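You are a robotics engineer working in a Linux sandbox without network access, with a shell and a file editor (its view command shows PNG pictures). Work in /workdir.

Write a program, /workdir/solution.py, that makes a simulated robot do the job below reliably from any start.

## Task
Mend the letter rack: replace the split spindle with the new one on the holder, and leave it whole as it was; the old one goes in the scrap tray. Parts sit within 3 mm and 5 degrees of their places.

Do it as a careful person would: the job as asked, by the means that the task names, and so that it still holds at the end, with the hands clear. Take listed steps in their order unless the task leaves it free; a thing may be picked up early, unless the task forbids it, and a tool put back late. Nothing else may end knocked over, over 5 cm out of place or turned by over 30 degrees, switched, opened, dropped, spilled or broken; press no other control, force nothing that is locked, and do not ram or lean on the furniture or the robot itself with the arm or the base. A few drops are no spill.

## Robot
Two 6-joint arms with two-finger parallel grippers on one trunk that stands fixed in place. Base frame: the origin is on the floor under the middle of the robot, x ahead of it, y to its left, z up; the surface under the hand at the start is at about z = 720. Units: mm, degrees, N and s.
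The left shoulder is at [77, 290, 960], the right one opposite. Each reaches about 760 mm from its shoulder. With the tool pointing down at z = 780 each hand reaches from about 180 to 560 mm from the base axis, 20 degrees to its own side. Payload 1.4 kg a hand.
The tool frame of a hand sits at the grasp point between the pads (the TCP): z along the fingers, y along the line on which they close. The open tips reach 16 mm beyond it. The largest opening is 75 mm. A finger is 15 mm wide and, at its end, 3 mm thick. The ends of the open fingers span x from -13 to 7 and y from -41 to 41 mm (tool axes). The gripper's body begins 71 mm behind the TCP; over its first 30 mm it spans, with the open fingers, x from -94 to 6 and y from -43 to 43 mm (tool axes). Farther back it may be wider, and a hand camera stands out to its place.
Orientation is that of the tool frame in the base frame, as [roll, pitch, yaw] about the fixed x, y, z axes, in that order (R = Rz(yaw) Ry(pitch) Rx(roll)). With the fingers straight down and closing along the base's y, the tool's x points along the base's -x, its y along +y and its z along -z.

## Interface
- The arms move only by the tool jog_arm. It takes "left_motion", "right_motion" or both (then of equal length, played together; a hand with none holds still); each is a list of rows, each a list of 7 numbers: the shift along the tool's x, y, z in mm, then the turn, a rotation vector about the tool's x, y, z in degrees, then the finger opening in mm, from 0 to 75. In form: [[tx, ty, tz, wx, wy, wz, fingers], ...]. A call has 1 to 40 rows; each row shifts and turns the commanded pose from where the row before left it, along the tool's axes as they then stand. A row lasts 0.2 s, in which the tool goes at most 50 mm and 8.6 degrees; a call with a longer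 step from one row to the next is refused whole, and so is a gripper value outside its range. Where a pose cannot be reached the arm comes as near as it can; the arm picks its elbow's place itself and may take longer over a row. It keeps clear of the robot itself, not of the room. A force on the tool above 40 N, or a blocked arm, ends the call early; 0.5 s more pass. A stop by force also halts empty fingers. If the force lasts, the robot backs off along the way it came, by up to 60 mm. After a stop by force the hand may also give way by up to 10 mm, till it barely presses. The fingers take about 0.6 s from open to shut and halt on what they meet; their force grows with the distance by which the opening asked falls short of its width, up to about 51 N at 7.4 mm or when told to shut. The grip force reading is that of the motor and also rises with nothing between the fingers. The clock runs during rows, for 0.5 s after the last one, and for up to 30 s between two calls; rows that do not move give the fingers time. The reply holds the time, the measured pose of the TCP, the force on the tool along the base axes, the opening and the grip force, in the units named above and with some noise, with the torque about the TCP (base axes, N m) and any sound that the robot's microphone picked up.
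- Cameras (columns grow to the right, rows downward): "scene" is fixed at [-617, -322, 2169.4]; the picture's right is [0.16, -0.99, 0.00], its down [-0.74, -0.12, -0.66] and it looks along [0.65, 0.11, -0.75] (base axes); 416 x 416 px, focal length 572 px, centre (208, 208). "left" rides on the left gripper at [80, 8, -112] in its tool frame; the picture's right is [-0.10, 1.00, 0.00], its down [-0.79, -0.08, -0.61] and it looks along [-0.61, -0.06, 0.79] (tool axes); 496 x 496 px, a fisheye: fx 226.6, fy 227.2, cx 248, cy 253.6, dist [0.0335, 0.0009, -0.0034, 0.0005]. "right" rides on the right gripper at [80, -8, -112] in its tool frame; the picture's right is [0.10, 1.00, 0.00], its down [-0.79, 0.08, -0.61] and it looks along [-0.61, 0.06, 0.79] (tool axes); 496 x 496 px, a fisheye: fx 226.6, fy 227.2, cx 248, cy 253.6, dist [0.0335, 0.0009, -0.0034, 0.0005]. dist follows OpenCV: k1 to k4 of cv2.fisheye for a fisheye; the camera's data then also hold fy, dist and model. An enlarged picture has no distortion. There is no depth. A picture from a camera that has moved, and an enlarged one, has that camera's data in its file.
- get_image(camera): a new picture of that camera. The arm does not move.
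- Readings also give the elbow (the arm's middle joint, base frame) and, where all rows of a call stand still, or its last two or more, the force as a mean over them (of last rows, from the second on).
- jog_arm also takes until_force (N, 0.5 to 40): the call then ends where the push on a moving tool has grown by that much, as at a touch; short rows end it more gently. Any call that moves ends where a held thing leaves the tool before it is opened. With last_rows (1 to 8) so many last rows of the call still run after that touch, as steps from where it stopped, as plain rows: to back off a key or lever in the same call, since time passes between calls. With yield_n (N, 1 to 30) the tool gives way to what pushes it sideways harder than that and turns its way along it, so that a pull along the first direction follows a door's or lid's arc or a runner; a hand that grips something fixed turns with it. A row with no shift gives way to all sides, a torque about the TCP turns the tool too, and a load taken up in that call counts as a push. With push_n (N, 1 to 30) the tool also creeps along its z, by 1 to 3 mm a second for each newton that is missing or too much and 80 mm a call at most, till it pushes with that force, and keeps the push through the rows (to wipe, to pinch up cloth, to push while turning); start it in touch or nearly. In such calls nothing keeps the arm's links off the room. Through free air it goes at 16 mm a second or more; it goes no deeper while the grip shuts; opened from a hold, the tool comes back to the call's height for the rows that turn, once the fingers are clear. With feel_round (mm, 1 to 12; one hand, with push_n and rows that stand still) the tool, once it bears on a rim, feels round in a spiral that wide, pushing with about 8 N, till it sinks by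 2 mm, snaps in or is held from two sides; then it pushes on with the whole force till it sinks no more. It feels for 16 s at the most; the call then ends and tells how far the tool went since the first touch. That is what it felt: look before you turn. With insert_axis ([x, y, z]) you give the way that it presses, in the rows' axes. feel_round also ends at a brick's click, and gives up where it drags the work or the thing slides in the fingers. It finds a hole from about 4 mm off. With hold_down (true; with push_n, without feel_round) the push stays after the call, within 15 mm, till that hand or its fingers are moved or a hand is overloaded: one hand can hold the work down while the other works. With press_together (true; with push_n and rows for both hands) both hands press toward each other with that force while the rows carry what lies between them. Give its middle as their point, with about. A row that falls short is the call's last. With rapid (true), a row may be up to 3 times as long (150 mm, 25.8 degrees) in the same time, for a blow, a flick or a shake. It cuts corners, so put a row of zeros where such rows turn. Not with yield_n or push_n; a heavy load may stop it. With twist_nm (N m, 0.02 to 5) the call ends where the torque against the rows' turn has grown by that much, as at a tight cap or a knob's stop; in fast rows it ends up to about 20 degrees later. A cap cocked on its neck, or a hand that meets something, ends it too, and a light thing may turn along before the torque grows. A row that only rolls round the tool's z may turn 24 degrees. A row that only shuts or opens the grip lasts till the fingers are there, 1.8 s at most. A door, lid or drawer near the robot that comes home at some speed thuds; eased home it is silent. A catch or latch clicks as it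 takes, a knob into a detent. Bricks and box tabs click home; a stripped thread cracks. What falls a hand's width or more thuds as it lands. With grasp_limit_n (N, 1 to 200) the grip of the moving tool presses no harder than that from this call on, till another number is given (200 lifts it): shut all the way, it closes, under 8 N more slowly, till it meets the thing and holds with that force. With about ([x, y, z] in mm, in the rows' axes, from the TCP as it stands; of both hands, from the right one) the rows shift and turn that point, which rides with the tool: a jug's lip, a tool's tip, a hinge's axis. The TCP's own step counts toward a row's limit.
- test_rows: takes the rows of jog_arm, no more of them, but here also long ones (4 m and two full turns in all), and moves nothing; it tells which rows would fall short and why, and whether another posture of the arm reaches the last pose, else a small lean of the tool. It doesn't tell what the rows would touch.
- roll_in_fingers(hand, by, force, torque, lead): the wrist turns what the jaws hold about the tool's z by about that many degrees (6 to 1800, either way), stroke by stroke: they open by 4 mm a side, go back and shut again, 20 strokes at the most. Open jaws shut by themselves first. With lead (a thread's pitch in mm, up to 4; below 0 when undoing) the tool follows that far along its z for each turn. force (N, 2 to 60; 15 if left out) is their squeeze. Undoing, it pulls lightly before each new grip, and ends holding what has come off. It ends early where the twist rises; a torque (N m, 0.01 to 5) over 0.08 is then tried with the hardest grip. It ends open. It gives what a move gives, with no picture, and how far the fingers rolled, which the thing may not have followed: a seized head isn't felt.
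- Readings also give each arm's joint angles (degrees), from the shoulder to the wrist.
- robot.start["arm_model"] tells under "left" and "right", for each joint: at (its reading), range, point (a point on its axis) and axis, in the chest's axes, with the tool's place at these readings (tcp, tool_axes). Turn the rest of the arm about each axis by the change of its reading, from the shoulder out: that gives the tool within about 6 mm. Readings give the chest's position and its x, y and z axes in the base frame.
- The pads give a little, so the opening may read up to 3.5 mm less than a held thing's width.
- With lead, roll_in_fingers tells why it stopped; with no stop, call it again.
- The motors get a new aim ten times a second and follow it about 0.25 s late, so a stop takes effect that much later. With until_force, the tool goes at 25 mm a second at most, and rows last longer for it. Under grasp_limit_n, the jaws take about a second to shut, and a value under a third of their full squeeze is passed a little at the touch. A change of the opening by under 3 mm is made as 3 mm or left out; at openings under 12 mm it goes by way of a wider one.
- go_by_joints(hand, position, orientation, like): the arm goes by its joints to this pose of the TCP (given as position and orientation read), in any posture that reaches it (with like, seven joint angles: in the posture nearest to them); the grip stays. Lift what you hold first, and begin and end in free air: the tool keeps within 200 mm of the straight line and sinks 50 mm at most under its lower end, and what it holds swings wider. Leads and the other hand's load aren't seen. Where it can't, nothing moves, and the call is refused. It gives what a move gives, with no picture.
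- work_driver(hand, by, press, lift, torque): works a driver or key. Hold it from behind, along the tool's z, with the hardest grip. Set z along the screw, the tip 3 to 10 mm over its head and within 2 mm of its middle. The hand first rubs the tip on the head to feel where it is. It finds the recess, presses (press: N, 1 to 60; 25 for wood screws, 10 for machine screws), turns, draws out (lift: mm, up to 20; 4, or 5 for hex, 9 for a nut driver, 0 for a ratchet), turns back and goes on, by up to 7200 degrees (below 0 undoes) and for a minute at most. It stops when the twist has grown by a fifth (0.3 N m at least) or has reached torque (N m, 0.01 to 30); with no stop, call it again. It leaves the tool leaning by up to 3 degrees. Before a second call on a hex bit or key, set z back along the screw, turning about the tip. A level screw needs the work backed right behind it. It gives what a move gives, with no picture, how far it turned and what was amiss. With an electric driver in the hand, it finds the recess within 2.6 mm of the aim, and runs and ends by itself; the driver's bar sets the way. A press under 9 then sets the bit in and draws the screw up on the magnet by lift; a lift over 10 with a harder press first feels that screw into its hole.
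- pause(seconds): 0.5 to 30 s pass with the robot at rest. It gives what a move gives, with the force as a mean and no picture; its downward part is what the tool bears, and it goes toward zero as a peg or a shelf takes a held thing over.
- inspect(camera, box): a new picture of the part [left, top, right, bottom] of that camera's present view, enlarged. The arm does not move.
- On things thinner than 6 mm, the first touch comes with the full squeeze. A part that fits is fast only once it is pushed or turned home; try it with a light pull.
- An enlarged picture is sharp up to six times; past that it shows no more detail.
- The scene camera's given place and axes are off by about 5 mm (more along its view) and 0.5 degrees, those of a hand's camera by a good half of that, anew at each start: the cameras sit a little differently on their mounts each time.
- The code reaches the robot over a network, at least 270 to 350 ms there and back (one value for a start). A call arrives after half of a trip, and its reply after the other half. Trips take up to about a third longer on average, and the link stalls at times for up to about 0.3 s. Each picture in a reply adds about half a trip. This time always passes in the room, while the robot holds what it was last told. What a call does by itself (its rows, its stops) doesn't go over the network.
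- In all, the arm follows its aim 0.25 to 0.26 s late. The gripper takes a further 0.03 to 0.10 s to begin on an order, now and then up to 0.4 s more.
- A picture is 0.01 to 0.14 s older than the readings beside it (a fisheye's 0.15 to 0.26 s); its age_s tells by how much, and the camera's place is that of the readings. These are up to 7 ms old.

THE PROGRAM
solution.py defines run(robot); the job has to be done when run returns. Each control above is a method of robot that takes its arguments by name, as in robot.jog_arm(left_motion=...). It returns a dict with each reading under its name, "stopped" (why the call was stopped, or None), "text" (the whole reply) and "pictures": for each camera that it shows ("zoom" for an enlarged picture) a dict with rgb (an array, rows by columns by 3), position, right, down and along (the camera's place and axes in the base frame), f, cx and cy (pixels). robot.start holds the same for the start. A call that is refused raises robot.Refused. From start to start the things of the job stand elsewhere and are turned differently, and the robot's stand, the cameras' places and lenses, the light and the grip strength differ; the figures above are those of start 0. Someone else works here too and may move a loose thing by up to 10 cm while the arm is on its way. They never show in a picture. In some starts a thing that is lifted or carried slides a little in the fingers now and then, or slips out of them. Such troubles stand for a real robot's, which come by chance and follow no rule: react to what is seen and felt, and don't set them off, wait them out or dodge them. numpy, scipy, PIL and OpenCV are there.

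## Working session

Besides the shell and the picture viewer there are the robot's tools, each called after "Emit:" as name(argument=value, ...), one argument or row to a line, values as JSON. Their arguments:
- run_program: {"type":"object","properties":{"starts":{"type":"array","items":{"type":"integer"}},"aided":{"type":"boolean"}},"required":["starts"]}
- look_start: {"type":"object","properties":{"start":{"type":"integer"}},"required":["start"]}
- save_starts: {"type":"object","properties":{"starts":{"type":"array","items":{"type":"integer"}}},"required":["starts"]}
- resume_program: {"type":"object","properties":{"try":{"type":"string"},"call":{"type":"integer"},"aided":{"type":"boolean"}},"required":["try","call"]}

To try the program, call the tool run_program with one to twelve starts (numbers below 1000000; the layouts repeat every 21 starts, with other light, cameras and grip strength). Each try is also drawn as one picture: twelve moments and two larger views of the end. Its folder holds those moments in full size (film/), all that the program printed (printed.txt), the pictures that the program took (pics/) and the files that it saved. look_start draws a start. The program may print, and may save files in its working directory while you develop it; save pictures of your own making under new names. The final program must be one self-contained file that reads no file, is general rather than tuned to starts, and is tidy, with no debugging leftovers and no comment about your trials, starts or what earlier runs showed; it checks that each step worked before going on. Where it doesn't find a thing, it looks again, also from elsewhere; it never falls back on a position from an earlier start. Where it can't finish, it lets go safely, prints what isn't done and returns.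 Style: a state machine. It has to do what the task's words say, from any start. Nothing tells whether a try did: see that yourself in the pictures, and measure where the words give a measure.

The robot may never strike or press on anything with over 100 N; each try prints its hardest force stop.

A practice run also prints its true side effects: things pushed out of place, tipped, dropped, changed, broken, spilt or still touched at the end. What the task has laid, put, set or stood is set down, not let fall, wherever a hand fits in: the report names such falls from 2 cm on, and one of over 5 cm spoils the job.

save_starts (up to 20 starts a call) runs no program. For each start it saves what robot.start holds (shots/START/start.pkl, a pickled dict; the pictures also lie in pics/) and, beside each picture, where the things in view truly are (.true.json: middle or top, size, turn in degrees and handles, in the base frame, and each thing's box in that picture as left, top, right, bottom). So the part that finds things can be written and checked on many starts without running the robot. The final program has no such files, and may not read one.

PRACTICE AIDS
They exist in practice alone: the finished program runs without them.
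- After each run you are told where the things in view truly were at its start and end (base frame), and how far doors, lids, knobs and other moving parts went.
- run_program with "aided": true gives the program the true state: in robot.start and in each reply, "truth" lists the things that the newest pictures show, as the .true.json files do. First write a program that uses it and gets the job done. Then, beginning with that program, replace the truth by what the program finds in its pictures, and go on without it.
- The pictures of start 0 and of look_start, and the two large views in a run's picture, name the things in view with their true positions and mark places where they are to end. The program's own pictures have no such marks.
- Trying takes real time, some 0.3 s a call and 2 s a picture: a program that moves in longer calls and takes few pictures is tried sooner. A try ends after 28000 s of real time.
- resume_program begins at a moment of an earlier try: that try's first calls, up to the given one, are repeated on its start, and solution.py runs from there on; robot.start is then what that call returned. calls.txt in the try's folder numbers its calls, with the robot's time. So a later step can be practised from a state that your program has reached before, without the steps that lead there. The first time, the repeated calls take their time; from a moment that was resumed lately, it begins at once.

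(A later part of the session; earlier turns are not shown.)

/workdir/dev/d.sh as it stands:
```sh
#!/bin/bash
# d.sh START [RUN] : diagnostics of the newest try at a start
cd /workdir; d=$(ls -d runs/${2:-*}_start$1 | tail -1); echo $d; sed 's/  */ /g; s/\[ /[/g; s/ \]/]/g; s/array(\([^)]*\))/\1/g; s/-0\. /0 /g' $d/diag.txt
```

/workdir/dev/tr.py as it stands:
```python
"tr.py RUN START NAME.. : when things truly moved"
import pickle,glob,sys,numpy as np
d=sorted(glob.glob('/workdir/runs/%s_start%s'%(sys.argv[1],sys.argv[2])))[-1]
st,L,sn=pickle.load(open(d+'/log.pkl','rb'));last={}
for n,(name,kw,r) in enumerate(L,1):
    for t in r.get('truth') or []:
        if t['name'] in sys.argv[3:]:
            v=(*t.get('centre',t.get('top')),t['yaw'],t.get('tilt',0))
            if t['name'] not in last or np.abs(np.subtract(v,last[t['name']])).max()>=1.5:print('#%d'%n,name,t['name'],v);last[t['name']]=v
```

```bash
cd /workdir; cat src/30_models.py src/45_search.py src/60_hand.py
```

```text
# ----------------------------------------------------------------------------
# The things of the job. The rack's origin is on the table under its middle
# spindle, with x along the rail and y towards the back board.
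# ----------------------------------------------------------------------------

TABLE_Z = 720.0
PITCH = 37.0
POST_X = 74.0
RACK_END = 92.4
BASE_TOP = 17.6
SPINDLE_FOOT = 6.0
RAIL_FOOT, RAIL_TOP = 78.0, 90.0
FINIAL_FOOT = 90.2
HOLDER_FOOT = 10.0
TRAY_FLOOR = 4.0
BALL_Z, BALL_R = 15.1, 10.5

HALF_SPINDLE = [(0, 2.4), (3, 4), (12, 4), (12, 6.5), (15, 6.5), (17, 4.6), (21, 7.2), (25, 4.6), (38, 7.25)]
SPINDLE = HALF_SPINDLE + [(42, 7.5)] + [(84 - z, r) for z, r in HALF_SPINDLE[::-1]]
POST = [(z + SPINDLE_FOOT, r) for z, r in SPINDLE[3:-2]] + [(100, 4), (102, 2.8)]
FINIAL = [(0, 8.2), (2.4, 8.8), (6.3, 6.7)] + [
    (BALL_Z + BALL_R * np.sin(a), BALL_R * np.cos(a)) for a in np.radians(np.linspace(-45, 90, 10))]
ALL_ROUND = flat_poses([(0, 0)], range(0, 360, 15), 0)

# How far a thing may be off from where it is taken to be: mm along and degrees about x, y and z.
STEADY, FLAT, ASKEW = (2, 2, 0, 0, 0, 2), (5, 5, 0, 0, 0, 5), (5, 5, 5, 6, 6, 5)


class Thing(Body):
    """Something on the table. rests lists how it can lie: a pose, and the yaw after which it looks alike."""

    def __init__(self, name, solids, rests, margin=0.0):
        super().__init__(name, solids)
        self.rests = rests
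        self.margin = margin
        self.known = False
        self.spread = STEADY

    @property
    def root(self):
        """The thing that this one sits in, or itself."""
        return self.parent if isinstance(self.parent, Thing) else self

    def sit(self, host, seat):
        self.parent, self.local, self.known = host, seat, True

    def lose(self):
        self.ride_on(None)
        self.known = False


def upright(period):
    return [(np.eye(4), period)]


def make_rack():
    board = [(x, 103.5 - 19.6 * (x / 84.8) ** 2) for x in np.linspace(-84.8, 84.8, 13)]
    board += [(-84.8, BASE_TOP), (84.8, BASE_TOP)]
    return Thing("rack", [Block.box((-RACK_END, RACK_END), (-15.5, 72), (0, BASE_TOP), DARK),
                          Block([(x, y, z) for x, z in board for y in (57.7, 67.2)], DARK),
                          Turned(POST, DARK, -POST_X), Turned(POST, DARK, POST_X)], upright(360))


def make_holder():
    return Thing("holder", [Block.box((-29.75, 29.75), (-29.75, 29.75), (0, 21.8), PALE)], upright(90))


def make_tray():
    x, y = 74.5, 59.3
    walls = [((-x, x), (side * y, side * (y - 3))) for side in (1, -1)]
    walls += [((side * x, side * (x - 3)), (-y, y)) for side in (1, -1)]
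    floor = Block.box((1 - x, x - 1), (1 - y, y - 1), (0, TRAY_FLOOR), RED)
    return Thing("tray", [floor] + [Block.box(xs, ys, (TRAY_FLOOR, 21.3), RED) for xs, ys in walls], upright(180))


def make_leaflet():
    board, foot = [(-96, 0), (-92, 0), (55, 265), (58, 263)], [(-92, 0), (96, 0), (96, 3), (-90, 3)]
    solids = [Block([(x, y, z) for x in (-210, 210) for y, z in section], PAPER) for section in (board, foot)]
    return Thing("leaflet", solids, upright(360), margin=15.0)


def grasp_pose(point, rotation, pad):
    """The tool pose that has its point pad at a point."""
    return pose(np.array(point) - rotation @ pad, rotation)


class Part(Thing):
    """Something to be handled.

    grasps are (cost, tool pose) in the part's frame, lays (cost, rotation) in which it may be let go on a floor,
    symmetries the poses in which it is the same, and depth how far it slides into its seat.
    """

    def __init__(self, name, solids, rests, grasps, lays, symmetries, depth):
        super().__init__(name, solids, [])
        self.grasps, self.lays, self.symmetries, self.depth = grasps, lays, symmetries, depth
        self.rests = [(self.resting(rotation), period) for rotation, period in rests]
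        self.hand, self.origin, self.fallen = None, None, False
        self.spread = FLAT
        size = self.box[1] - self.box[0]
        self.axis = size.argmax()
        reach = np.eye(3)[self.axis] * (size.max() - size[1]) / 2
        centres = np.linspace(self.centre - reach, self.centre + reach, 2 + int(size.max() / 10))
        self.spheres = np.c_[centres, np.full(len(centres), size[1] / 2)]

    def resting(self, rotation):
        """The pose, so turned, in which the part touches the floor with its middle over the origin."""
        middle = rotation @ self.centre
        return pose([-middle[0], -middle[1], -(self.cloud @ rotation[2]).min()], rotation)

    def settled(self, T):
        """The pose in which the part comes to rest on the table when it is let go in a pose."""
        ups = np.concatenate([(rest @ self.symmetries)[:, 2, :3] for rest, _ in self.rests]) @ T[:3, :3].T
        rotation = turn_onto(ups[ups[:, 2].argmax()], UP) @ T[:3, :3]
        return pose([*apply(T, self.centre)[:2], TABLE_Z]) @ self.resting(rotation)

    def laid(self, spots, lays):
        """The poses, and their costs, of the part in some lays at some level poses."""
        poses = spots[:, None] @ np.array([self.resting(rotation) for _, rotation in lays])
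        return poses.reshape(-1, 4, 4), np.tile([float(cost) for cost, _ in lays], len(spots))

    def seen_from(self, grasp):
        """The part's outermost points in the tool frame of a grasp."""
        return apply(inverse(grasp), self.cloud)

    def width(self, grasp):
        return np.ptp(self.seen_from(grasp)[:, 1])

    def opening(self, grasp):
        """The fingers' gap for taking or leaving the part; a narrow one if it has fallen and may lie hemmed in."""
        return round(self.width(grasp) + (9 if self.fallen else 15))


def every_way(cost, rotation, period=360):
    """Lays that differ only in yaw."""
    return [(cost, rot([0, 0, yaw]) @ rotation) for yaw in range(0, period, 30)]


def awkward(tilt, least, most):
    """The cost of a grasp whose tilt is of use only for a part that has fallen."""
    return 0.0 if least <= tilt <= most else 3.0


def make_finial():
    grasps = [(min((tilt / 50) ** 2, 4) + awkward(tilt, -24, 96) + abs(aside) / 40 + 0.4 * (20 < tilt < 50) + cost,
               grasp_pose([0, 0, BALL_Z], hand_rotation(0, tilt) @ rot([aside, 0, 0]), [-2.5, 0, depth]))
              for tilt in range(-132, 144, 12) for aside in (-10, 0, 10) for cost, depth in ((0, 8.5), (3, 11))]
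    rests = [(np.eye(3), 0), (rot([0, 82.3, 0]), 360)]
    lays = [(0, np.eye(3))] + every_way(6, rests[1][0])
    return Part("finial", [Turned(FINIAL, PALE)], rests, grasps, lays, ALL_ROUND, depth=12)


def make_spindle(name, colour):
    grips = [(0.0, 63, [-2, 0, 8.5]), (0.3, 63, [-1, 0, 11]), (0.4, 77, [-2, 0, 9]), (2, 77, [-1, 0, 12]),
             (2, 42, [-1, 0, 11])]
    grasps = [(cost + min(((tilt - 25) / 50) ** 2, 3) + awkward(tilt, -20, 90),
               grasp_pose([0, 0, height], hand_rotation(0, tilt), pad))
              for tilt in range(-130, 150, 10) for cost, height, pad in grips]
    lays = [lay for slope in (0, 15, 25, 35) for lay in every_way((slope / 25) ** 2, rot([0, 90 - slope, 0]))]
    symmetries = np.concatenate([ALL_ROUND, pose([0, 0, 84], rot([0, 180, 0])) @ ALL_ROUND])
    return Part(name, [Turned(SPINDLE, colour)], [(lays[0][1], 180)], grasps, lays, symmetries, depth=12)


def make_rail():
    """If the rail lies on its side, it is taken by its faces and let go tipped over, so that it settles flat."""
    grasps = [((tilt / 45) ** 2 + abs(x) / 80 + (abs(x) > 50) + awkward(tilt, -20, 50),
               grasp_pose([x, 0, 2.5], hand_rotation(0, tilt), [-4.8 if tilt < 0 else 6.4, 0, 16]))
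              for tilt in range(-30, 60, 10) for x in (-84, -65, -45, -25, -5, 15, 35, 55, 76) if x + tilt < 100]
    on_side, symmetries = pose([0, -1.5, 6], rot([-90, 0, 0])), flat_poses([(0, 0)], (0, 180), 0)
    grasps += [(cost + 2, on_side @ spin @ grasp) for cost, grasp in grasps for spin in symmetries]
    rests = [(np.eye(3), 180), (rot([90, 0, 0]), 360)]
    lays = every_way(0, np.eye(3), 180) + every_way(3, rot([40, 0, 0]))
    holes = [Turned([(0.09, 4.5), (11.86, 4.5)], HOLE, x) for x in PITCH * np.arange(-2, 3)]
    return Part("rail", [Block.box((-88.9, 88.9), (-9.85, 9.85), (0.1, 11.85), DARK), *holes], rests,
                grasps, lays, symmetries, depth=24)


# ----------------------------------------------------------------------------
# The robot's own shape
# ----------------------------------------------------------------------------

# A finger's sections: z, the x of its back, and the y of its inner and outer face.
FINGER = np.array([(-54, -71, 4, 26.2), (-15, -33.3, 1.3, 9.2), (-5, -24.2, 0.5, 6.4), (3, -17, 0, 5.1),
                   (16, -4.8, 0, 2.8)])
FINGER_FRONT = 6.4


def finger_solids(side):
    rings = [[(x, side * y, z) for x in (FINGER_FRONT, back) for y in faces] for z, back, *faces in FINGER]
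    return [Block(a + b, GREY) for a, b in zip(rings, rings[1:])]


def palm_solids():
    """The gripper behind its fingers: carriage and motor."""
    return [Block.box((-92, FINGER_FRONT), (-45, 45), (-82, -53), GREY),
            Block.box((-76, -14), (-30, 30), (-200, -82), GREY)]


def make_trunk():
    """The beam that carries the arms, with their shoulders."""
    shoulders = [Block.box((25, 125), (y - 50, y + 50), (880, 1020), GREY) for y in (-290, 290)]
    return Thing("trunk", [Block.box((-100, 155), (-420, 420), (820, 880), GREY), *shoulders], [], margin=10.0)


@functools.lru_cache
def tool_spheres(opening, side):
    """Spheres (x, y, z, radius) that fill a hand, the more amply the farther they are from its tips."""
    spheres = []
    for z in (14.6, 10, 4, -3, -11, -20, -31, -44):
        back, inner, outer = (np.interp(z, FINGER[:, 0], column) for column in FINGER.T[1:])
        radius, y = (outer - inner) / 2, (opening + inner + outer) / 2
        count = 2 + int((FINGER_FRONT - back) / (2 * radius + 6))
        spheres += [(x, sign * y, z, radius + (14.6 - z) / 20) for sign in (1, -1)
                    for x in np.linspace(back + radius, FINGER_FRONT - radius, count)]
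    spheres += [(x, y, -77, 26) for x, y in grid((-76, -44, -12), (-27, 0, 27))]
    spheres += [(-44, 0, z, 38) for z in (-110, -140)]
    spheres += [(x, 8 * side, -118, radius) for x, radius in ((5, 15), (30, 15), (55, 15), (82, 24))]
    return np.array(spheres)


class Search:
    """Finds poses in which a group of bodies covers a patch of its colour on the table."""

    CANVAS = 72

    def __init__(self, view, bodies, hiding):
        self.view = view
        root, colour = inverse(bodies[0].world), bodies[0].colour
        self.clouds = [apply(root @ body.world, solid.cloud)
                       for body in bodies for solid in body.solids if solid.colour == colour]
        grounds = [TABLE, RED, DARK] if colour in (PALE, WORN) else [TABLE]
        hiding = [body for body in hiding if body.colour not in grounds]
        self.odds = (view.shares[..., colour] - view.shares[..., grounds].sum(-1)) * view.open_pixels(hiding)

    def _mean_odds(self, poses, points):
        pixels = np.clip(self.view.pixels(apply(poses, points)).round(), 0, self.view.size - 1).astype(int)
        return self.odds[pixels[..., 1], pixels[..., 0]].mean(-1)

    def contrast(self, poses):
        """How much more the silhouette has of the colour than the band round it, up to 2."""
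        pixels = self.view.pixels(apply(poses, np.concatenate(self.clouds))).clip(-3000, 3000)
        cuts = np.cumsum([len(cloud) for cloud in self.clouds])[:-1]
        shape, scores = (self.CANVAS, self.CANVAS), []
        for spots in pixels:
            low, high = spots.min(0), spots.max(0)
            scale = 0.8 * self.CANVAS / max((high - low).max(), 1.0)
            shift = self.CANVAS / 2 - scale * (low + high) / 2
            odds = cv2.warpAffine(self.odds, np.c_[scale * np.eye(2), shift], shape)
            inside = np.zeros(shape, np.uint8)
            for corners in np.split(np.int32(16 * (spots * scale + shift)), cuts):
                cv2.fillConvexPoly(inside, cv2.convexHull(corners), 1, shift=4)
            band = cv2.dilate(inside, np.ones((11, 11))) - inside
            scores.append(cv2.mean(odds, inside)[0] - cv2.mean(odds, band)[0])
        return np.array(scores)

    def _climb(self, T, step, turn):
        for _ in range(14):
            moves = [(x * step, y * step, 0) for x, y in grid((-1, 0, 1), (-1, 0, 1))]
            poses = [shifted(T, move) for move in moves]
            poses += [pose(T[:3, 3], rot([0, 0, yaw]) @ T[:3, :3]) for yaw in (-turn, turn) if turn]
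            scores = self.contrast(np.array(poses))
            if scores.max() <= scores[4]:
                step, turn = step / 2, turn / 2
            T = poses[scores.argmax()]
        return scores.max(), T

    def find(self, rest, period, area):
        """The best few poses within an area, for bodies that lie as in rest and look alike after a period."""
        cloud = apply(rest, np.concatenate(self.clouds))
        low, high = cloud.min(0), cloud.max(0)
        step = np.sqrt(np.prod((high - low)[:2])) / 5
        spots = grid(*(np.arange(a, b, step) for a, b in area))
        cores = np.concatenate([(3 * part[::max(len(part) // 8, 1)] + part.mean(0)) / 4 for part in self.clouds])
        centres = np.array([part.mean(0) for part in self.clouds]) if self.clouds[1:] else cores
        poses = (flat_poses(spots, [yaw], TABLE_Z) @ rest for yaw in range(0, max(period, 1), 15))
        poses = np.concatenate([some[self._mean_odds(some, centres) > 0.05] for some in poses])
        if not len(poses):
            return []
        around = [(x, y, 0) for x, y in grid(*np.linspace(low - step, high + step, 3).T[:2])]
        around = apply(inverse(rest), np.delete(around, 4, 0))
        merit = self._mean_odds(poses, cores) - self._mean_odds(poses, around)
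        poses = poses[np.argsort(-merit)[:400]]
        picked = []
        for T in poses[np.argsort(-self.contrast(poses))]:
            if all(norm(apply(T, self.clouds[0]) - apply(other, self.clouds[0])).mean() > 3 * step
                   for other in picked):
                picked.append(T)
            if len(picked) == 3:
                break
        if period:
            middle = apply(picked[0] @ inverse(rest), (low + high) / 2)
            picked.append(pose(middle) @ turned([0, 0, period / 2]) @ pose(-middle) @ picked[0])
        found = [self._climb(T, step / 2, 8.0 * (period > 0)) for T in picked]
        return [T for contrast, T in found if contrast > max(0.3, max(best for best, _ in found) - 0.5)]


# ----------------------------------------------------------------------------
# A hand: where it truly is, what it holds and what it has been told
# ----------------------------------------------------------------------------

PADS = (-2, 0, 8)
LEAST_GAP = 3.0
NO_LOAD = np.zeros((0, 3))

# Where the left hand overlooks the table from: x, y and azimuth. The right hand mirrors it.
LOOKOUTS = [(320, 140, 0), (300, 320, 0), (420, 110, -25), (300, 300, 30), (230, 120, -10)]
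LOOKOUT_Z = 1060

# Spheres round an arm, as blends of its elbow, two wrist joints and wrist motor, with their radii.
ARM_SPHERES = np.array([(1, 0, 0, 0, 60), (0.75, 0.25, 0, 0, 65), (0.5, 0.5, 0, 0, 58), (0.25, 0.75, 0, 0, 50),
                        (0, 1, 0, 0, 48), (0, 0, 1, 0, 44), (0, 0, 0, 1, 46)])


class Hand(Frame):
    """The true tool frame: the readings, corrected by joint errors that the pictures reveal."""

    def __init__(self, start, name):
        super().__init__()
        self.name = name
        self.arm = Arm(start, name)
        self.errors, self.calibrated = np.zeros(6), False
        self.mount = Frame(None, self)
        self.grip = Frame(pose(PADS), self)
        self.held = None
        self.fingers = [Body("finger", finger_solids(side), None, self) for side in (1, -1)]
        self.palm = Body("palm", palm_solids(), None, self)
        self.take(start)
        self.command, self.opening = self.read, 75
        self.camera = Frame(inverse(self.read) @ picture_pose(start["pictures"][name]), self.mount)
        self.lens = View(start["pictures"][name], self.camera)
        Fit({self.mount: (3, 3, 3, 0, 0, 0)}).follow([self.lens], self.fingers, [self.palm], 6)
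        self.home = self.lookout(*LOOKOUTS[1])

    def lookout(self, x, y, azimuth):
        return pose([x, y * self.arm.side, LOOKOUT_Z], hand_rotation(azimuth * self.arm.side, 30))

    def take(self, reply):
        """Takes over the readings of a reply."""
        rotation = Rotation.from_euler("xyz", reply[self.name + "_orientation"], degrees=True)
        self.read = pose(reply[self.name + "_position"], rotation.as_matrix())
        self.angles = np.array(reply[self.name + "_joint angles"])[JOINTS]
        self.gap = reply[self.name + "_finger_gap"]
        for side, finger in zip((1, -1), self.fingers):
            finger.local = pose([0, side * self.gap / 2, 0])
        self._origin = self.read @ inverse(self.arm.forward(self.angles))
        self.adjust(self.errors, 0.0)

    def state(self):
        return self.errors

    def adjust(self, state, change):
        self.errors = state + change
        self.local = self._origin @ self.arm.forward(self.angles + self.errors)

    @property
    def spread(self):
        """How far each joint's error may be off, in degrees."""
        return [0.7] * 6 if self.calibrated else [1.2, 0.8, 0.8, 2.0, 2.5, 2.5]

    @property
    def bodies(self):
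        return [*self.fingers, self.palm]

    @property
    def grasp(self):
        """The hand's pose in the frame of the held part."""
        return inverse(self.held.world) @ self.world

    @property
    def load(self):
        """The outermost points of the held part, in the tool frame."""
        return self.held.seen_from(self.grasp) if self.held else NO_LOAD

    @property
    def lag(self):
        """How far the hand stands above its command."""
        return self.read[2, 3] - self.command[2, 3]

    def spheres(self, poses, opening, loaded=False):
        """Centres and radii of spheres that fill the hand and arm at each pose."""
        own = tool_spheres(round(opening), self.arm.side)
        if loaded and self.held:
            own = np.r_[own, np.c_[apply(inverse(self.grasp), self.held.spheres[:, :3]), self.held.spheres[:, 3]]]
        arm = ARM_SPHERES[:, :4] @ self.arm.solve(poses)[2]
        return np.concatenate([apply(poses, own[:, :3]), arm], -2), np.r_[own[:, 3], ARM_SPHERES[:, 4]]

    def hold(self, part):
        self.held, part.hand = part, self
        self.grip.local = pose(PADS)
        part.ride_on(self.grip)

    def let_go(self):
        part, self.held = self.held, None
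        part.hand = None
        part.ride_on(None)
        return part

    def commands(self, poses):
        """The commands that bring the hand truly to the poses."""
        return self.arm.forward(self.arm.solve(poses, self.errors)[0].clip(*(self.arm.limits + [1.5, -1.5]).T))

    def room(self, poses):
        """The least room that the poses leave to a joint's end."""
        return self.arm.solve(poses, self.errors)[1]

    def rows(self, commands):
        """Rows of jog_arm that lead through the commanded poses."""
        steps = [inverse(a) @ b for a, b in zip([self.command, *commands], commands)]
        return [[*step[:3, 3].tolist(), *rotvec(step).tolist(), float(self.opening)] for step in steps]
```

```bash
cd /workdir; cat src/40_vision.py; cat dev/rl.py dev/ed.py
```

```text
# ----------------------------------------------------------------------------
# Seeing: colours, and fitting the solids' outlines to pictures
# ----------------------------------------------------------------------------

# Colour, then mean and spread of log(red / green), log(blue / green) and log(brightness).
PALETTE = [
    (TABLE, (-0.30, -0.03, 4.5), (0.09, 0.09, 0.45)),
    (TABLE, (-0.30, 0.12, 3.8), (0.10, 0.10, 0.35)),
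    (DARK, (0.40, -0.22, 3.8), (0.14, 0.13, 0.55)),
    (PALE, (0.12, -0.33, 4.8), (0.08, 0.14, 0.45)),
    (GREY, (0.0, 0.02, 3.8), (0.07, 0.08, 0.55)),
    (RED, (0.95, -0.10, 4.3), (0.25, 0.15, 0.45)),
    (PAPER, (0.03, -0.03, 5.2), (0.05, 0.07, 0.30)),
    (WALL, (0.12, -0.70, 4.7), (0.07, 0.15, 0.45)),
]


def colour_shares(rgb):
    """How likely each pixel is to show each colour. Worn wood looks like several of them, a hole like any."""
    logs = np.log(rgb + 2.0)
    features = np.stack([logs[..., 0] - logs[..., 1], logs[..., 2] - logs[..., 1], logs.mean(-1)], -1)
    shares = np.zeros(rgb.shape[:-1] + (HOLE + 1,), np.float32)
    for colour, mean, spread in PALETTE:
        off = (((features - np.float32(mean)) / np.float32(spread)) ** 2).sum(-1)
        shares[..., colour] += (1 + off / 8) ** -5.5 / np.prod(spread)
    shares /= shares.sum(-1, keepdims=True)
    shares[..., WORN] = shares[..., GREY] + shares[..., PAPER] + shares[..., PALE] / 2
    shares[..., HOLE] = 1
    return shares


def picture_pose(picture):
    return pose(picture["position"], nearest_rotation([picture["right"], picture["down"], picture["along"]]))


class View:
    """A picture with its lens, taken from a camera frame."""

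    def __init__(self, picture, camera):
        self.camera = camera
        self.rgb = cv2.GaussianBlur(np.float32(picture["rgb"]), (0, 0), 0.7)
        self.size = self.rgb.shape[0]
        self.focal = np.array([picture["f"], picture.get("fy", picture["f"])])
        self.centre = np.array([picture["cx"], picture["cy"]]) - 0.5
        self.dist = picture["dist"] if picture.get("model") == "fisheye" else None
        self._shares = None

    @property
    def shares(self):
        if self._shares is None:
            self._shares = colour_shares(self.rgb)
        return self._shares

    def _bend(self, angle):
        return angle * np.polyval([*self.dist[::-1], 1], angle * angle)

    def pixels(self, points):
        """Where points of the base frame show."""
        points = apply(inverse(self.camera.world), points)
        if self.dist is None:
            flat = points[..., :2] / np.maximum(points[..., 2:], 1e-3)
        else:
            angle = np.arctan2(norm(points[..., :2]), points[..., 2])
            flat = unit(points[..., :2]) * self._bend(np.minimum(angle, 1.5))[..., None]
        return flat * self.focal + self.centre

    def rays(self, pixels):
        flat = (pixels - self.centre) / self.focal
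        if self.dist is None:
            rays = unit(np.concatenate([flat, np.ones_like(flat[..., :1])], -1))
        else:
            angles = np.linspace(0, 1.6, 200)
            angle = np.interp(norm(flat), self._bend(angles), angles)[..., None]
            rays = np.concatenate([unit(flat) * np.sin(angle), np.cos(angle)], -1)
        return rays @ self.camera.world[:3, :3].T

    def inside(self, pixels, margin=2.0):
        ok = ((pixels > margin) & (pixels < self.size - 1 - margin)).all(-1)
        if self.dist is not None:
            ok &= norm(pixels - self.centre) < 0.52 * self.size - margin
        return ok

    def cast(self, bodies, pixels):
        """Depth, body index and colour of the nearest solid at each pixel (-1: none)."""
        rays = self.rays(pixels)
        depth = np.full(len(rays), np.inf)
        owner, colour = np.full(len(rays), -1), np.full(len(rays), -1)
        for index, body in enumerate(bodies):
            back = inverse(body.world)
            eye, local = apply(back, self.camera.point), rays @ back[:3, :3].T
            for solid in body.solids:
                t = solid.hit(eye, local)
                nearer = t < depth
                depth[nearer], owner[nearer], colour[nearer] = t[nearer], index, solid.colour
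        return depth, owner, colour

    def open_pixels(self, hiding):
        """A mask of the pixels that the lens shows and the hiding bodies leave open."""
        mask = np.uint8(self.inside(grid(range(self.size), range(self.size))).reshape(self.size, -1))
        for body in hiding:
            for solid in body.solids:
                points = apply(body.world, solid.cloud)
                if apply(inverse(self.camera.world), points)[:, 2].min() > 0:
                    cv2.fillConvexPoly(mask, cv2.convexHull(np.int32(self.pixels(points))), 0)
        return mask

    def sample(self, pixels):
        pixels = np.float32(pixels)
        return cv2.remap(self.rgb, pixels[..., 0], pixels[..., 1], cv2.INTER_LINEAR,
                         borderMode=cv2.BORDER_REPLICATE)


class Edges:
    """Points along the visible outline of a body, and the picture's edges near them."""

    SPACING = 3.0

    def __init__(self, view, body, bodies):
        self.view, self.body = view, body
        eye = apply(inverse(body.world), view.camera.point)
        pieces = np.concatenate([solid.outline(eye) for solid in body.solids])
        ends = view.pixels(apply(body.world, pieces))
        run = np.r_[0, np.cumsum(np.minimum(norm(ends[:, 1] - ends[:, 0]), 3 * view.size))]
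        spots = np.arange(self.SPACING / 2, run[-1], self.SPACING)
        index = np.searchsorted(run, spots) - 1
        along = pieces[index, 1] - pieces[index, 0]
        points = pieces[index, 0] + along * ((spots - run[index]) / np.diff(run)[index])[:, None]
        world = apply(body.world, points)
        pixels = view.pixels(world)
        seen = view.inside(pixels, 4)
        points, world, pixels, along = points[seen], world[seen], pixels[seen], along[seen]
        tangent = unit(view.pixels(apply(body.world, points + 0.05 * unit(along))) - pixels)
        normal = np.stack([tangent[:, 1], -tangent[:, 0]], 1)
        hits = view.cast(bodies, np.concatenate([pixels - 0.4 * normal, pixels + 0.4 * normal]))
        depth, owner, colour = (values.reshape(2, -1) for values in hits)
        distance = norm(world - view.camera.point)
        slack = 1.0 + 12 * np.sqrt(distance / view.focal[0]) / 3
        own = (owner == bodies.index(body)) & (np.abs(depth - distance) < slack)
        keep = own.any(0) & (depth.min(0) > distance - slack)
        if isinstance(body.solids[0], Turned):
            keep &= ~own.all(0)
        self.points, self.pixels, self.normal = points[keep], pixels[keep], normal[keep]
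        self.colours = colour[:, keep]
        self.scale = view.focal[0] / distance[keep]
        self.clear = (self.colours[0] != self.colours[1]) & (self.colours != HOLE).all(0)
        self.found, self.weight = self.pixels, np.zeros(len(self.points))

    def search(self, reach):
        """Looks up to reach mm across the outline for an edge with the right colours beside it. Holes are dark."""
        if not len(self.points):
            return
        reach = np.maximum(reach * self.scale, 2.0)
        half = int(min(reach.max(), 70)) + 6
        steps = np.arange(-half, half + 1)
        spots = self.pixels[:, None] + steps[:, None] * self.normal[:, None]
        tangent = self.normal[:, None, ::-1] * [1, -1]
        rgb = sum(self.view.sample(spots + k * tangent) for k in (-1, 0, 1)) / 3
        shares = colour_shares(rgb)
        rows = np.arange(len(spots))
        own = [shares[rows, :, colour] for colour in self.colours]
        sides = [np.where(self.colours[k][:, None] < 0, (1 - own[1 - k] + shares[..., TABLE]) / 2, own[k])
                 for k in (0, 1)]
        before = (sides[0][:, :-8] + sides[0][:, 1:-7] + sides[0][:, 2:-6]) / 3
        after = (sides[1][:, 6:-2] + sides[1][:, 7:-1] + sides[1][:, 8:]) / 3
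        change = rgb[:, 2:] - rgb[:, :-2]
        out_of_hole = -np.diff(np.int8(self.colours == HOLE), axis=0).T
        slope = norm(change) * (out_of_hole * change.sum(-1) >= 0)
        left, step, right = slope[:, 2:-4], slope[:, 3:-3], slope[:, 4:-2]
        steps = steps[4:-4]
        merit = np.sqrt(before * after) * step ** 2 / (step ** 2 + 12.0 ** 2)
        merit *= (step >= left) & (step > right) & self.view.inside(spots[:, 4:-4])
        best = (merit * np.maximum(1.2 - (steps / reach[:, None]) ** 2, 0)).argmax(1)
        left, step, right, merit = (values[rows, best] for values in (left, step, right, merit))
        offset = steps[best] + 0.5 * (left - right) / np.minimum(left - 2 * step + right, -1e-6)
        merit[(np.abs(offset) > 1.1 * reach) | (merit < 0.1)] = 0
        self.found = self.pixels + self.normal * np.where(merit > 0, offset, 0)[:, None]
        self.weight = merit * np.where(self.colours[0] != self.colours[1], 1.0, 0.3)

    def misses(self):
        """Distances from the outline to the edges found, in pixels."""
        return ((self.view.pixels(apply(self.body.world, self.points)) - self.found) * self.normal).sum(1)

    def agreeing(self):
        return self.clear & (self.weight > 0) & (np.abs(self.misses()) < np.maximum(1.0, 0.6 * self.scale))


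class Fit:
    """Moves frames until the outlines of bodies lie on the pictures' edges.

    free maps each frame to how far off it may be: mm along and degrees about its parent's axes.
    """

    def __init__(self, free):
        self.start = {frame: frame.state() for frame in free}
        self.free = {frame: np.array(spread, float) for frame, spread in free.items()}
        self.values = np.zeros(sum(np.count_nonzero(spread) for spread in self.free.values()))
        self.edges = []

    def follow(self, views, bodies, hiding, reach):
        """Follows the edges up to reach mm away. Things in hiding only cover the bodies."""
        reaches = [reach]
        while reaches[-1] > 1.2:
            reaches.append(reaches[-1] * 0.6)
        for reach in [reach] + reaches + reaches[-1:]:
            self.edges = [Edges(view, body, [*bodies, *hiding]) for view in views for body in bodies]
            self.edges = [edges for edges in self.edges if len(edges.points)]
            for edges in self.edges:
                edges.search(reach)
            if self.edges:
                self._solve(reach)
        return self

    def match(self, edges):
        """Brings the outlines to edges that earlier fits have found, however far off they are."""
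        self.edges = edges
        for reach in (200, 100, 50, 20, 10, 5):
            self._solve(reach)

    def undo(self):
        self._place(0 * self.values)

    def redo(self):
        self._place(self.values)

    def _place(self, values):
        used = 0
        for frame, spread in self.free.items():
            change, count = np.zeros(len(spread)), np.count_nonzero(spread)
            change[spread > 0] = values[used:used + count] * spread[spread > 0]
            frame.adjust(self.start[frame], change)
            used += count

    def _misses(self, values):
        self._place(values)
        return np.concatenate([edges.misses() for edges in self.edges])

    def _solve(self, reach):
        weight = np.concatenate([edges.weight for edges in self.edges])
        scale = np.concatenate([edges.scale for edges in self.edges])
        noise = np.hypot(1.5, 0.6 * scale) * max(1.0, reach / 2)
        misses = self._misses(self.values)
        identity = np.eye(len(self.values))
        slopes = np.stack([self._misses(self.values + 1e-3 * row) - misses for row in identity], 1) / 1e-3
        change = np.zeros(len(self.values))
        for width in np.geomspace(0.6, 0.2, 10):
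            off = (misses + slopes @ change) / np.maximum(width * reach * scale, 0.6)
            weighted = slopes.T * (weight / noise ** 2 / (1 + off ** 2) ** 2)
            change = -np.linalg.solve(weighted @ slopes + identity, weighted @ misses + self.values)
        self.values = self.values + change
        self._place(self.values)

    def support(self, *bodies):
        """How many points of the bodies' outlines the pictures confirm, and how many they should show."""
        own = [edges for edges in self.edges if edges.body in bodies]
        return sum(edges.agreeing().sum() for edges in own), sum(edges.clear.sum() for edges in own)

    def share(self, *bodies):
        """The confirmed share of the bodies' outlines; small where little of them shows."""
        confirmed, shown = self.support(*bodies)
        return confirmed / (shown + 4)


from lib import *
from pv import picmap
import types
def rundir(start,run='*'): return sorted(glob.glob(f'/workdir/runs/{run}_start{start}'))[-1]
class Replay:
    "serves logged pictures; a close-up that was not taken is cut from the last wide picture"
    def __init__(s,start,run='*'):
        d=rundir(start,run);s.start,s.L,s.snaps=pickle.load(open(d+'/log.pkl','rb'));s.M=picmap(d);s.n=0;s.Refused=KeyError;s.wide={};s.fake=0;s.views=[]
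        s.W=World(s)
    def reply(s,n):
        r=dict(s.L[n-1][2]);r['pictures']={c:{**p,'rgb':cv2.imread(s.M[n])[:,:,::-1].copy()} for c,p in r['pictures'].items()};return r
    def get_image(s,camera):
        n=next(k for k in range(s.n+1,len(s.L)+1) if s.L[k-1][0]=='get_image' and s.L[k-1][1]['camera']==camera)
        s.wide[camera]=n;return s.reply(n)
    def inspect(s,camera,box):
        n=s.wide[camera];best=None
        for k in range(n+1,len(s.L)+1):
            if s.L[k-1][0] not in('get_image','inspect'):break
            if s.L[k-1][0]=='inspect' and s.L[k-1][1]['camera']==camera:
                e=np.abs(np.array(s.L[k-1][1]['box'])-box).max()
                if e<0.2*(box[2]-box[0]) and (not best or e<best[0]):best=(e,k)
        if best:return s.reply(best[1])
        s.fake+=1;r=s.reply(n);p=r['pictures'][camera];v=View(p,Frame(picture_pose(p)));N=496
        c=v.rays(np.array([[(box[0]+box[2])/2,(box[1]+box[3])/2]],float))[0];R=turn_onto(v.camera.world[:3,2],c)@v.camera.world[:3,:3]
        f=N/2/np.tan((box[2]-box[0])/2/p['f']);g=grid(range(N),range(N))[:,::-1]
        px=v.pixels(v.camera.point+np.c_[(g-N/2+.5)/f,np.ones(len(g))]@R.T*100).reshape(N,N,2).astype(np.float32)
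        z=dict(position=p['position'],right=p['right'],down=p['down'],along=p['along'],f=f,cx=N/2,cy=N/2)
        # same axes as the wide picture, shifted centre
        A=v.camera.world[:3,:3];cc=A.T@c;cc=cc[:2]/cc[2];f2=f*(A.T@c)[2]**1.5;z.update(f=f2,cx=N/2-cc[0]*f2,cy=N/2-cc[1]*f2)
        px=v.pixels(v.camera.point+np.c_[(g+.5-[z['cx'],z['cy']])/f2,np.ones(len(g))]@A.T*100).reshape(N,N,2).astype(np.float32)
        z['rgb']=cv2.remap(p['rgb'],px[...,0],px[...,1],cv2.INTER_CUBIC);r['pictures']={'zoom':z};return r
    def restore(s,sn):
        W=s.W;s.n=sn['n'];frames=W.things+[h.grip for h in W.hands]
        for h,d in zip(W.hands,sn['hands']):
            h.errors,h.mount.local,h.grip.local,h.calibrated,h.command,h.opening=[d[k] for k in('errors','mount','grip','calibrated','command','opening')];h.held=None
            k=next((k for k in range(s.n,0,-1) if h.name+'_position' in s.L[k-1][2]),0);h.take(s.L[k-1][2] if k else s.start)
        for k in range(1,s.n+1):
            if s.L[k-1][0]=='get_image':s.wide[s.L[k-1][1]['camera']]=k
        for t,(p,l,k) in zip(W.things,sn['things']):
            t.parent=None if p is None else frames[p];t.local=l;t.known=k;t.hand=None
            if p is not None and p>=len(W.things):t.hand=W.hands[p-len(W.things)];t.hand.held=t
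        for t,sp in zip(W.things,sn.get('spreads',[])):t.spread=sp
        W.table.bare=np.unpackbits(sn['bare'])[:W.table.bare.size].reshape(W.table.bare.shape)
        de=lambda a:(W.things if a[0]=='thing' else W.hands)[a[1]] if isinstance(a,tuple) and isinstance(a[0],str) else [de(b) for b in a] if isinstance(a,list) else a
        return [de(a) for a in sn['args']]
    def at(s,n,kind=None):
        "restores the last snapshot taken before call n"
        return s.restore([x for x in s.snaps if x['n']<n and (not kind or x['kind']==kind)][-1])
    def last_view(s,hand):
        return View(s.reply(s.wide[hand.name])['pictures'][hand.name],hand.camera)
def shares(W,f): return ' '.join('%s %d/%d'%(t.name[:3],*f.support(t)) for t in W.things if f.support(t)[1]>3)
def sub(p,old,new,n=1):
    s=open(p).read();assert s.count(old)==n,(p,old,s.count(old));open(p,'w').write(s.replace(old,new))
def span(p,a,b,new):
    s=open(p).read();i=s.index(a);j=s.index(b,i) if b else len(s);open(p,'w').write(s[:i]+new+s[j:])
G,SO,K,M,V,SE,H,W,P,MO,J=['/workdir/src/'+f+'.py' for f in '10_geom 20_solids 25_kinematics 30_models 40_vision 45_search 60_hand 65_world 70_plan 80_motion 90_job'.split()]
```

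```bash
cd /workdir; cd dev; python3 tr.py 028 67 "ball finial" | tail -40; cd ..; dev/d.sh 67 028 | tail -90
```

```text
#752 get_image ball finial (378.0, -56.0, 823.0, -34.0, 0)
#752 get_image ball finial (497.0, -150.0, 748.0, 109.0, 76)
#753 inspect ball finial (378.0, -56.0, 823.0, -34.0, 0)
#753 inspect ball finial (497.0, -150.0, 748.0, 109.0, 76)
#754 inspect ball finial (378.0, -56.0, 823.0, -34.0, 0)
#754 inspect ball finial (497.0, -150.0, 748.0, 109.0, 76)
#755 jog_arm ball finial (378.0, -56.0, 823.0, -34.0, 0)
#755 jog_arm ball finial (497.0, -150.0, 748.0, 109.0, 76)
#756 get_image ball finial (378.0, -56.0, 823.0, -34.0, 0)
#756 get_image ball finial (497.0, -150.0, 748.0, 109.0, 76)
#757 get_image ball finial (378.0, -56.0, 823.0, -34.0, 0)
#757 get_image ball finial (497.0, -150.0, 748.0, 109.0, 76)
#758 jog_arm ball finial (378.0, -56.0, 823.0, -34.0, 0)
#758 jog_arm ball finial (497.0, -150.0, 748.0, 109.0, 76)
#759 jog_arm ball finial (378.0, -56.0, 823.0, -34.0, 0)
#759 jog_arm ball finial (497.0, -150.0, 748.0, 109.0, 76)
#760 get_image ball finial (378.0, -56.0, 823.0, -34.0, 0)
#760 get_image ball finial (497.0, -150.0, 748.0, 109.0, 76)
#761 get_image ball finial (378.0, -56.0, 823.0, -34.0, 0)
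#761 get_image ball finial (497.0, -150.0, 748.0, 109.0, 76)
#762 inspect ball finial (378.0, -56.0, 823.0, -34.0, 0)
#762 inspect ball finial (497.0, -150.0, 748.0, 109.0, 76)
#763 inspect ball finial (378.0, -56.0, 823.0, -34.0, 0)
#763 inspect ball finial (497.0, -150.0, 748.0, 109.0, 76)
#764 inspect ball finial (378.0, -56.0, 823.0, -34.0, 0)
#764 inspect ball finial (497.0, -150.0, 748.0, 109.0, 76)
#765 inspect ball finial (378.0, -56.0, 823.0, -34.0, 0)
#765 inspect ball finial (497.0, -150.0, 748.0, 109.0, 76)
#766 jog_arm ball finial (378.0, -56.0, 823.0, -34.0, 0)
#766 jog_arm ball finial (497.0, -150.0, 748.0, 109.0, 76)
#767 get_image ball finial (378.0, -56.0, 823.0, -34.0, 0)
#767 get_image ball finial (497.0, -150.0, 748.0, 109.0, 76)
#768 get_image ball finial (378.0, -56.0, 823.0, -34.0, 0)
#768 get_image ball finial (497.0, -150.0, 748.0, 109.0, 76)
#769 jog_arm ball finial (378.0, -56.0, 823.0, -34.0, 0)
#769 jog_arm ball finial (497.0, -150.0, 748.0, 109.0, 76)
#770 jog_arm ball finial (378.0, -56.0, 823.0, -34.0, 0)
#770 jog_arm ball finial (497.0, -150.0, 748.0, 109.0, 76)
#771 jog_arm ball finial (378.0, -56.0, 823.0, -34.0, 0)
#771 jog_arm ball finial (497.0, -150.0, 748.0, 109.0, 76)bash: dev/d.sh: Permission denied
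```

```bash
cd /workdir; cat dev/d.sh dev/s.sh; cat dev/tr.py; bash dev/d.sh 67 028 | cut -c1-200 | tail -120 | head -80
```

```text
#!/bin/bash
# d.sh START [RUN] : diagnostics of the newest try at a start
cd /workdir; d=$(ls -d runs/${2:-*}_start$1 | tail -1); echo $d; sed 's/  */ /g; s/\[ /[/g; s/ \]/]/g; s/array(\([^)]*\))/\1/g; s/-0\. /0 /g' $d/diag.txt
#!/bin/bash
# s.sh RUN : one-line-per-state summary of each try of a run
cd /workdir; python3 - "$@" <<'P'
import sys,glob,re
for d in sorted(glob.glob('runs/%s_start*'%sys.argv[1]),key=lambda d:int(d.split('start')[1])):
    if sys.argv[2:] and d.split('start')[1] not in sys.argv[2:]:continue
    out=[];last=None;n=0
    for l in open(d+'/diag.txt'):
        l=l.rstrip();m=re.match(r' +#(\d+)',l);n=m[1] if m else n
        if re.match(r'[A-Z_]+ ',l) and not l.startswith('    '):
            w=l.split();out.append(w[0].replace('_FINIAL','F').replace('_SPINDLE','S').replace('_RAIL','R').lower())
        elif 'trouble' in l:out.append('\n   !!#%s%s\n  '%(n,l[10:110]))
        elif 'heard' in l or 'stopped' in l or 'reach' in l:last=re.findall(r"'(.*?)'",l);last=[x.replace('heard: ','')[:60] for x in last if 'so far' not in x];out.append('<%s>'%','.join(last))
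        elif ' push ' in l and last:out.append(l.split()[3]+'N');last=None
        elif ' lower ' in l:out.append('[%s]'%l.split()[2])
        elif l.startswith(('calls','Traceback','CRASH')) or 'Error' in l:out.append(l)
        if ' push ' not in l and 'heard' not in l:last=None
    print(d.split('/')[1],' '.join(out))
P
"tr.py RUN START NAME.. : when things truly moved"
import pickle,glob,sys,numpy as np
d=sorted(glob.glob('/workdir/runs/%s_start%s'%(sys.argv[1],sys.argv[2])))[-1]
st,L,sn=pickle.load(open(d+'/log.pkl','rb'));last={}
for n,(name,kw,r) in enumerate(L,1):
    for t in r.get('truth') or []:
        if t['name'] in sys.argv[3:]:
            v=(*t.get('centre',t.get('top')),t['yaw'],t.get('tilt',0))
            if t['name'] not in last or np.abs(np.subtract(v,last[t['name']])).max()>=1.5:print('#%d'%n,name,t['name'],v);last[t['name']]=v
 #634 recover finial False 2s
 #635 travel r t30 az0 q6 -5 room22 [300. -320. 1060.] off [-1. -1.3 -0.3]
 #636 travel l t0 az0 q6 99 room19 [326. 30. 908.] off [-0.6 1.2 2.]
 #638 look l d[-0.8 0.5 0.1] e[-1.3 1.8 -2.1 4. -0.3 -0.8] rac0.8 hol0.8 tra0.9 rai0.7 fin0.8 spl0.5 spi0.6 spi0.7
 #642 locate l finial None
 #645 locate l finial None
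 #645 recover finial False 2s
 #646 travel l t0 az0 q6 1 room28 [339. 292. 908.] off [-0.3 -0.7 0.]
 #647 look l d[0.6 -3.2 1.5] e[-1. 1.6 -2.2 4. -0.8 -0.6] rac0.5 hol0.8 tra0.7 rai0.5 fin0.6 spl0.6 spi0.5
 #649 locate l finial None
 #650 locate l finial None
 #650 recover finial False 2s
 #651 travel l t30 az0 q6 -5 room22 [300. 320. 1060.] off [0.3 -0.8 -1.4]
 #652 travel r t0 az0 q6 -111 room7 [523. -269. 909.] off [-0.5 -0.3 4.1]
 #653 look r d[2.2 -1.5 1.9] e[0.3 -0.6 0. 0.1 0.6 -1.6] rac0.9 hol0.9
 #655 locate r finial ('0.83', 90, [488.1, -158.2, 746.8], 53, 82)
 #655 recover finial ([495.6, -147.6, 747.7], 'in rack', [74.9, 28.8, 27.7], 'lean 82', '', None) 1s
 #656 travel r t0 az0 q6 -90 room14 [469. -117. 909.] off [0.5 -0.3 1.1]
 #657 look r d[-0.1 -0.3 -1.9] e[0.4 -0.4 0.1 0. 0.7 -1.6] rac0.8 hol0.8 tra0.7 rai0.8
 #660 locate r finial None
 #663 locate r finial None
 #663 recover finial False 1s
 #664 travel r t30 az0 q6 -5 room22 [300. -320. 1060.] off [0. 0.5 0.2]
 #665 travel l t30 az0 q6 37 room15 [455. -8. 963.] off [0. 1.4 3.4]
 #666 look l d[0.1 2.2 -0.6] e[-1.1 1.6 -2.2 4.3 -0.7 -0.9] rac0.6 hol0.8 tra0.8 rai0.8 fin0.5
 #668 locate l finial ('0.74', 31, [591.8, -176. , 728.3], 134, 82)
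 #668 recover finial ([582.9, -166.9, 730.1], 'in rack', [147.5, 81.7, 10.1], 'lean 82', '', None) 1s
 #669 travel l t30 az0 q6 -5 room22 [300. 320. 1060.] off [0.8 0.2 0.5]
 #670 travel r t30 az0 q6 18 room28 [488. -159. 964.] off [-2.5 -0.3 -0.8]
 #671 look r d[-2.6 -0.1 -0.4] e[0.4 -0.5 0.2 0.5 0.6 -1.6] rac1.0 hol0.9 new0.8 rai0.8 spi0.6 spi0.7
 #673 locate r finial None
 #674 locate r finial None
 #674 recover finial False 1s
 #675 travel r t30 az0 q6 -5 room22 [300. -320. 1060.] off [3.2 2. 0.7]
 #676 travel l t0 az0 q6 -111 room7 [524. 270. 908.] off [-0.3 0.5 2.5]
 #677 look l d[2.6 0.9 2.2] e[-1.3 1.5 -2.5 4. -0.8 -0.6] hol0.8 tra0.5 spl0.6
 #680 locate l finial None
 #682 locate l finial None
 #682 recover finial False 2s
 trouble: the finial is not to be found
SEEK finial
 #685 travel l t30 az0 q6 -5 room22 [300. 320. 1060.] off [-0.2 -0.9 -1.1]
 #686 travel r t30 az30 q6 -18 room29 [497. -208. 964.] off [-3.2 -1.8 0.6]
 #687 look r d[1.2 -1.2 0.3] e[0.3 -0.5 0.2 0.3 0.7 -1.6] rac1.0 hol0.8 tra0.9 new0.8 rai0.7 fin0.5 spl0.5 spi0.8 spi0.7
 #690 locate r finial None
 #692 locate r finial None
 #692 recover finial False 2s
 #693 travel r t0 az0 q6 -29 room26 [340. -158. 909.] off [1.1 -0.4 -1.4]
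 #694 look r d[1. 0.4 0.] e[0.4 -0.5 0.1 0.1 0.9 -1.7] rac0.8 hol0.8 tra0.7 new0.6 rai0.5 spl0.4 spi0.7 spi0.7
 #696 locate r finial None
 #697 locate r finial None
 #697 recover finial False 2s
 #698 travel r t0 az0 q6 108 room10 [455. -131. 909.] off [-2.2 1.9 0.1]
 #699 look r d[-1.5 2.7 -0.3] e[0.7 -0.4 0.1 0.2 0.6 -1.8] rac0.8 hol0.9 rai0.5 fin0.7
 #702 locate r finial None
 #704 locate r finial None
 #704 recover finial False 3s
 #706 travel r t0 az0 q6 -57 room21 [262. 14. 909.] off [0.6 -0.5 -2.3]
 #707 look r d[2.1 -1.3 -1.1] e[0.4 -0.2 0.1 0.1 0.9 -1.6] rac0.6 tra0.8 fin0.5 spl0.6
 #708 locate r finial None
 #708 locate r finial None
 #708 recover finial False 2s
 #709 travel r t0 az0 q6 -74 room13 [492. -217. 909.] off [-0.4 2.8 1.6]
 #710 look r d[0.9 2.9 0.7] e[0.7 -0.3 0.1 -0.1 0.7 -1.7] rac0.9 hol0.9 new0.5 rai0.9 fin0.5 spi0.7
 #713 locate r finial ('0.56', 50, [497.8, -147.9, 737.3], 0, 0)
 #715 locate r finial ('0.55', 60, [498.7, -160.4, 746.2], 93, 82)
 #715 recover finial ([497.8, -148.1, 750.4], 'in rack', [76. , 30.2, 30.4], 'lean 0', '', None) 2s
 #716 travel r t0 az0 q6 -90 room14 [471. -117. 909.] off [0.6 0.5 -2.1]
 #717 look r d[0.8 -2. 0.3] e[0.4 -0.3 0.1 -0.1 0.8 -1.6] rac0.8 hol0.8 tra0.7 rai0.7
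 #718 locate r finial None
 #718 locate r finial None
 #718 recover finial False 1s
 #719 travel r t30 az0 q6 -5 room22 [300. -320. 1060.] off [1.6 0.7 0.5]
 #720 travel l t30 az-30 q6 2 room24 [466. 42. 963.] off [-0.7 2.7 0.6]
 #721 look l d[-2. 1.5 -4.5] e[-1.3 1.8 -2.1 4.2 -0.7 -0.7] rac0.4 hol0.9 new0.3 rai0.8 fin0.5 spi0.5 spi0.0
 #723 locate l finial None
 #724 locate l finial None
 #724 recover finial False 2s
 #725 travel l t30 az0 q6 -5 room22 [300. 320. 1060.] off [0.6 1.1 -0.9]
 #726 travel r t0 az0 q6 -44 room29 [313. -262. 909.] off [1.5 0.4 1.7]
```

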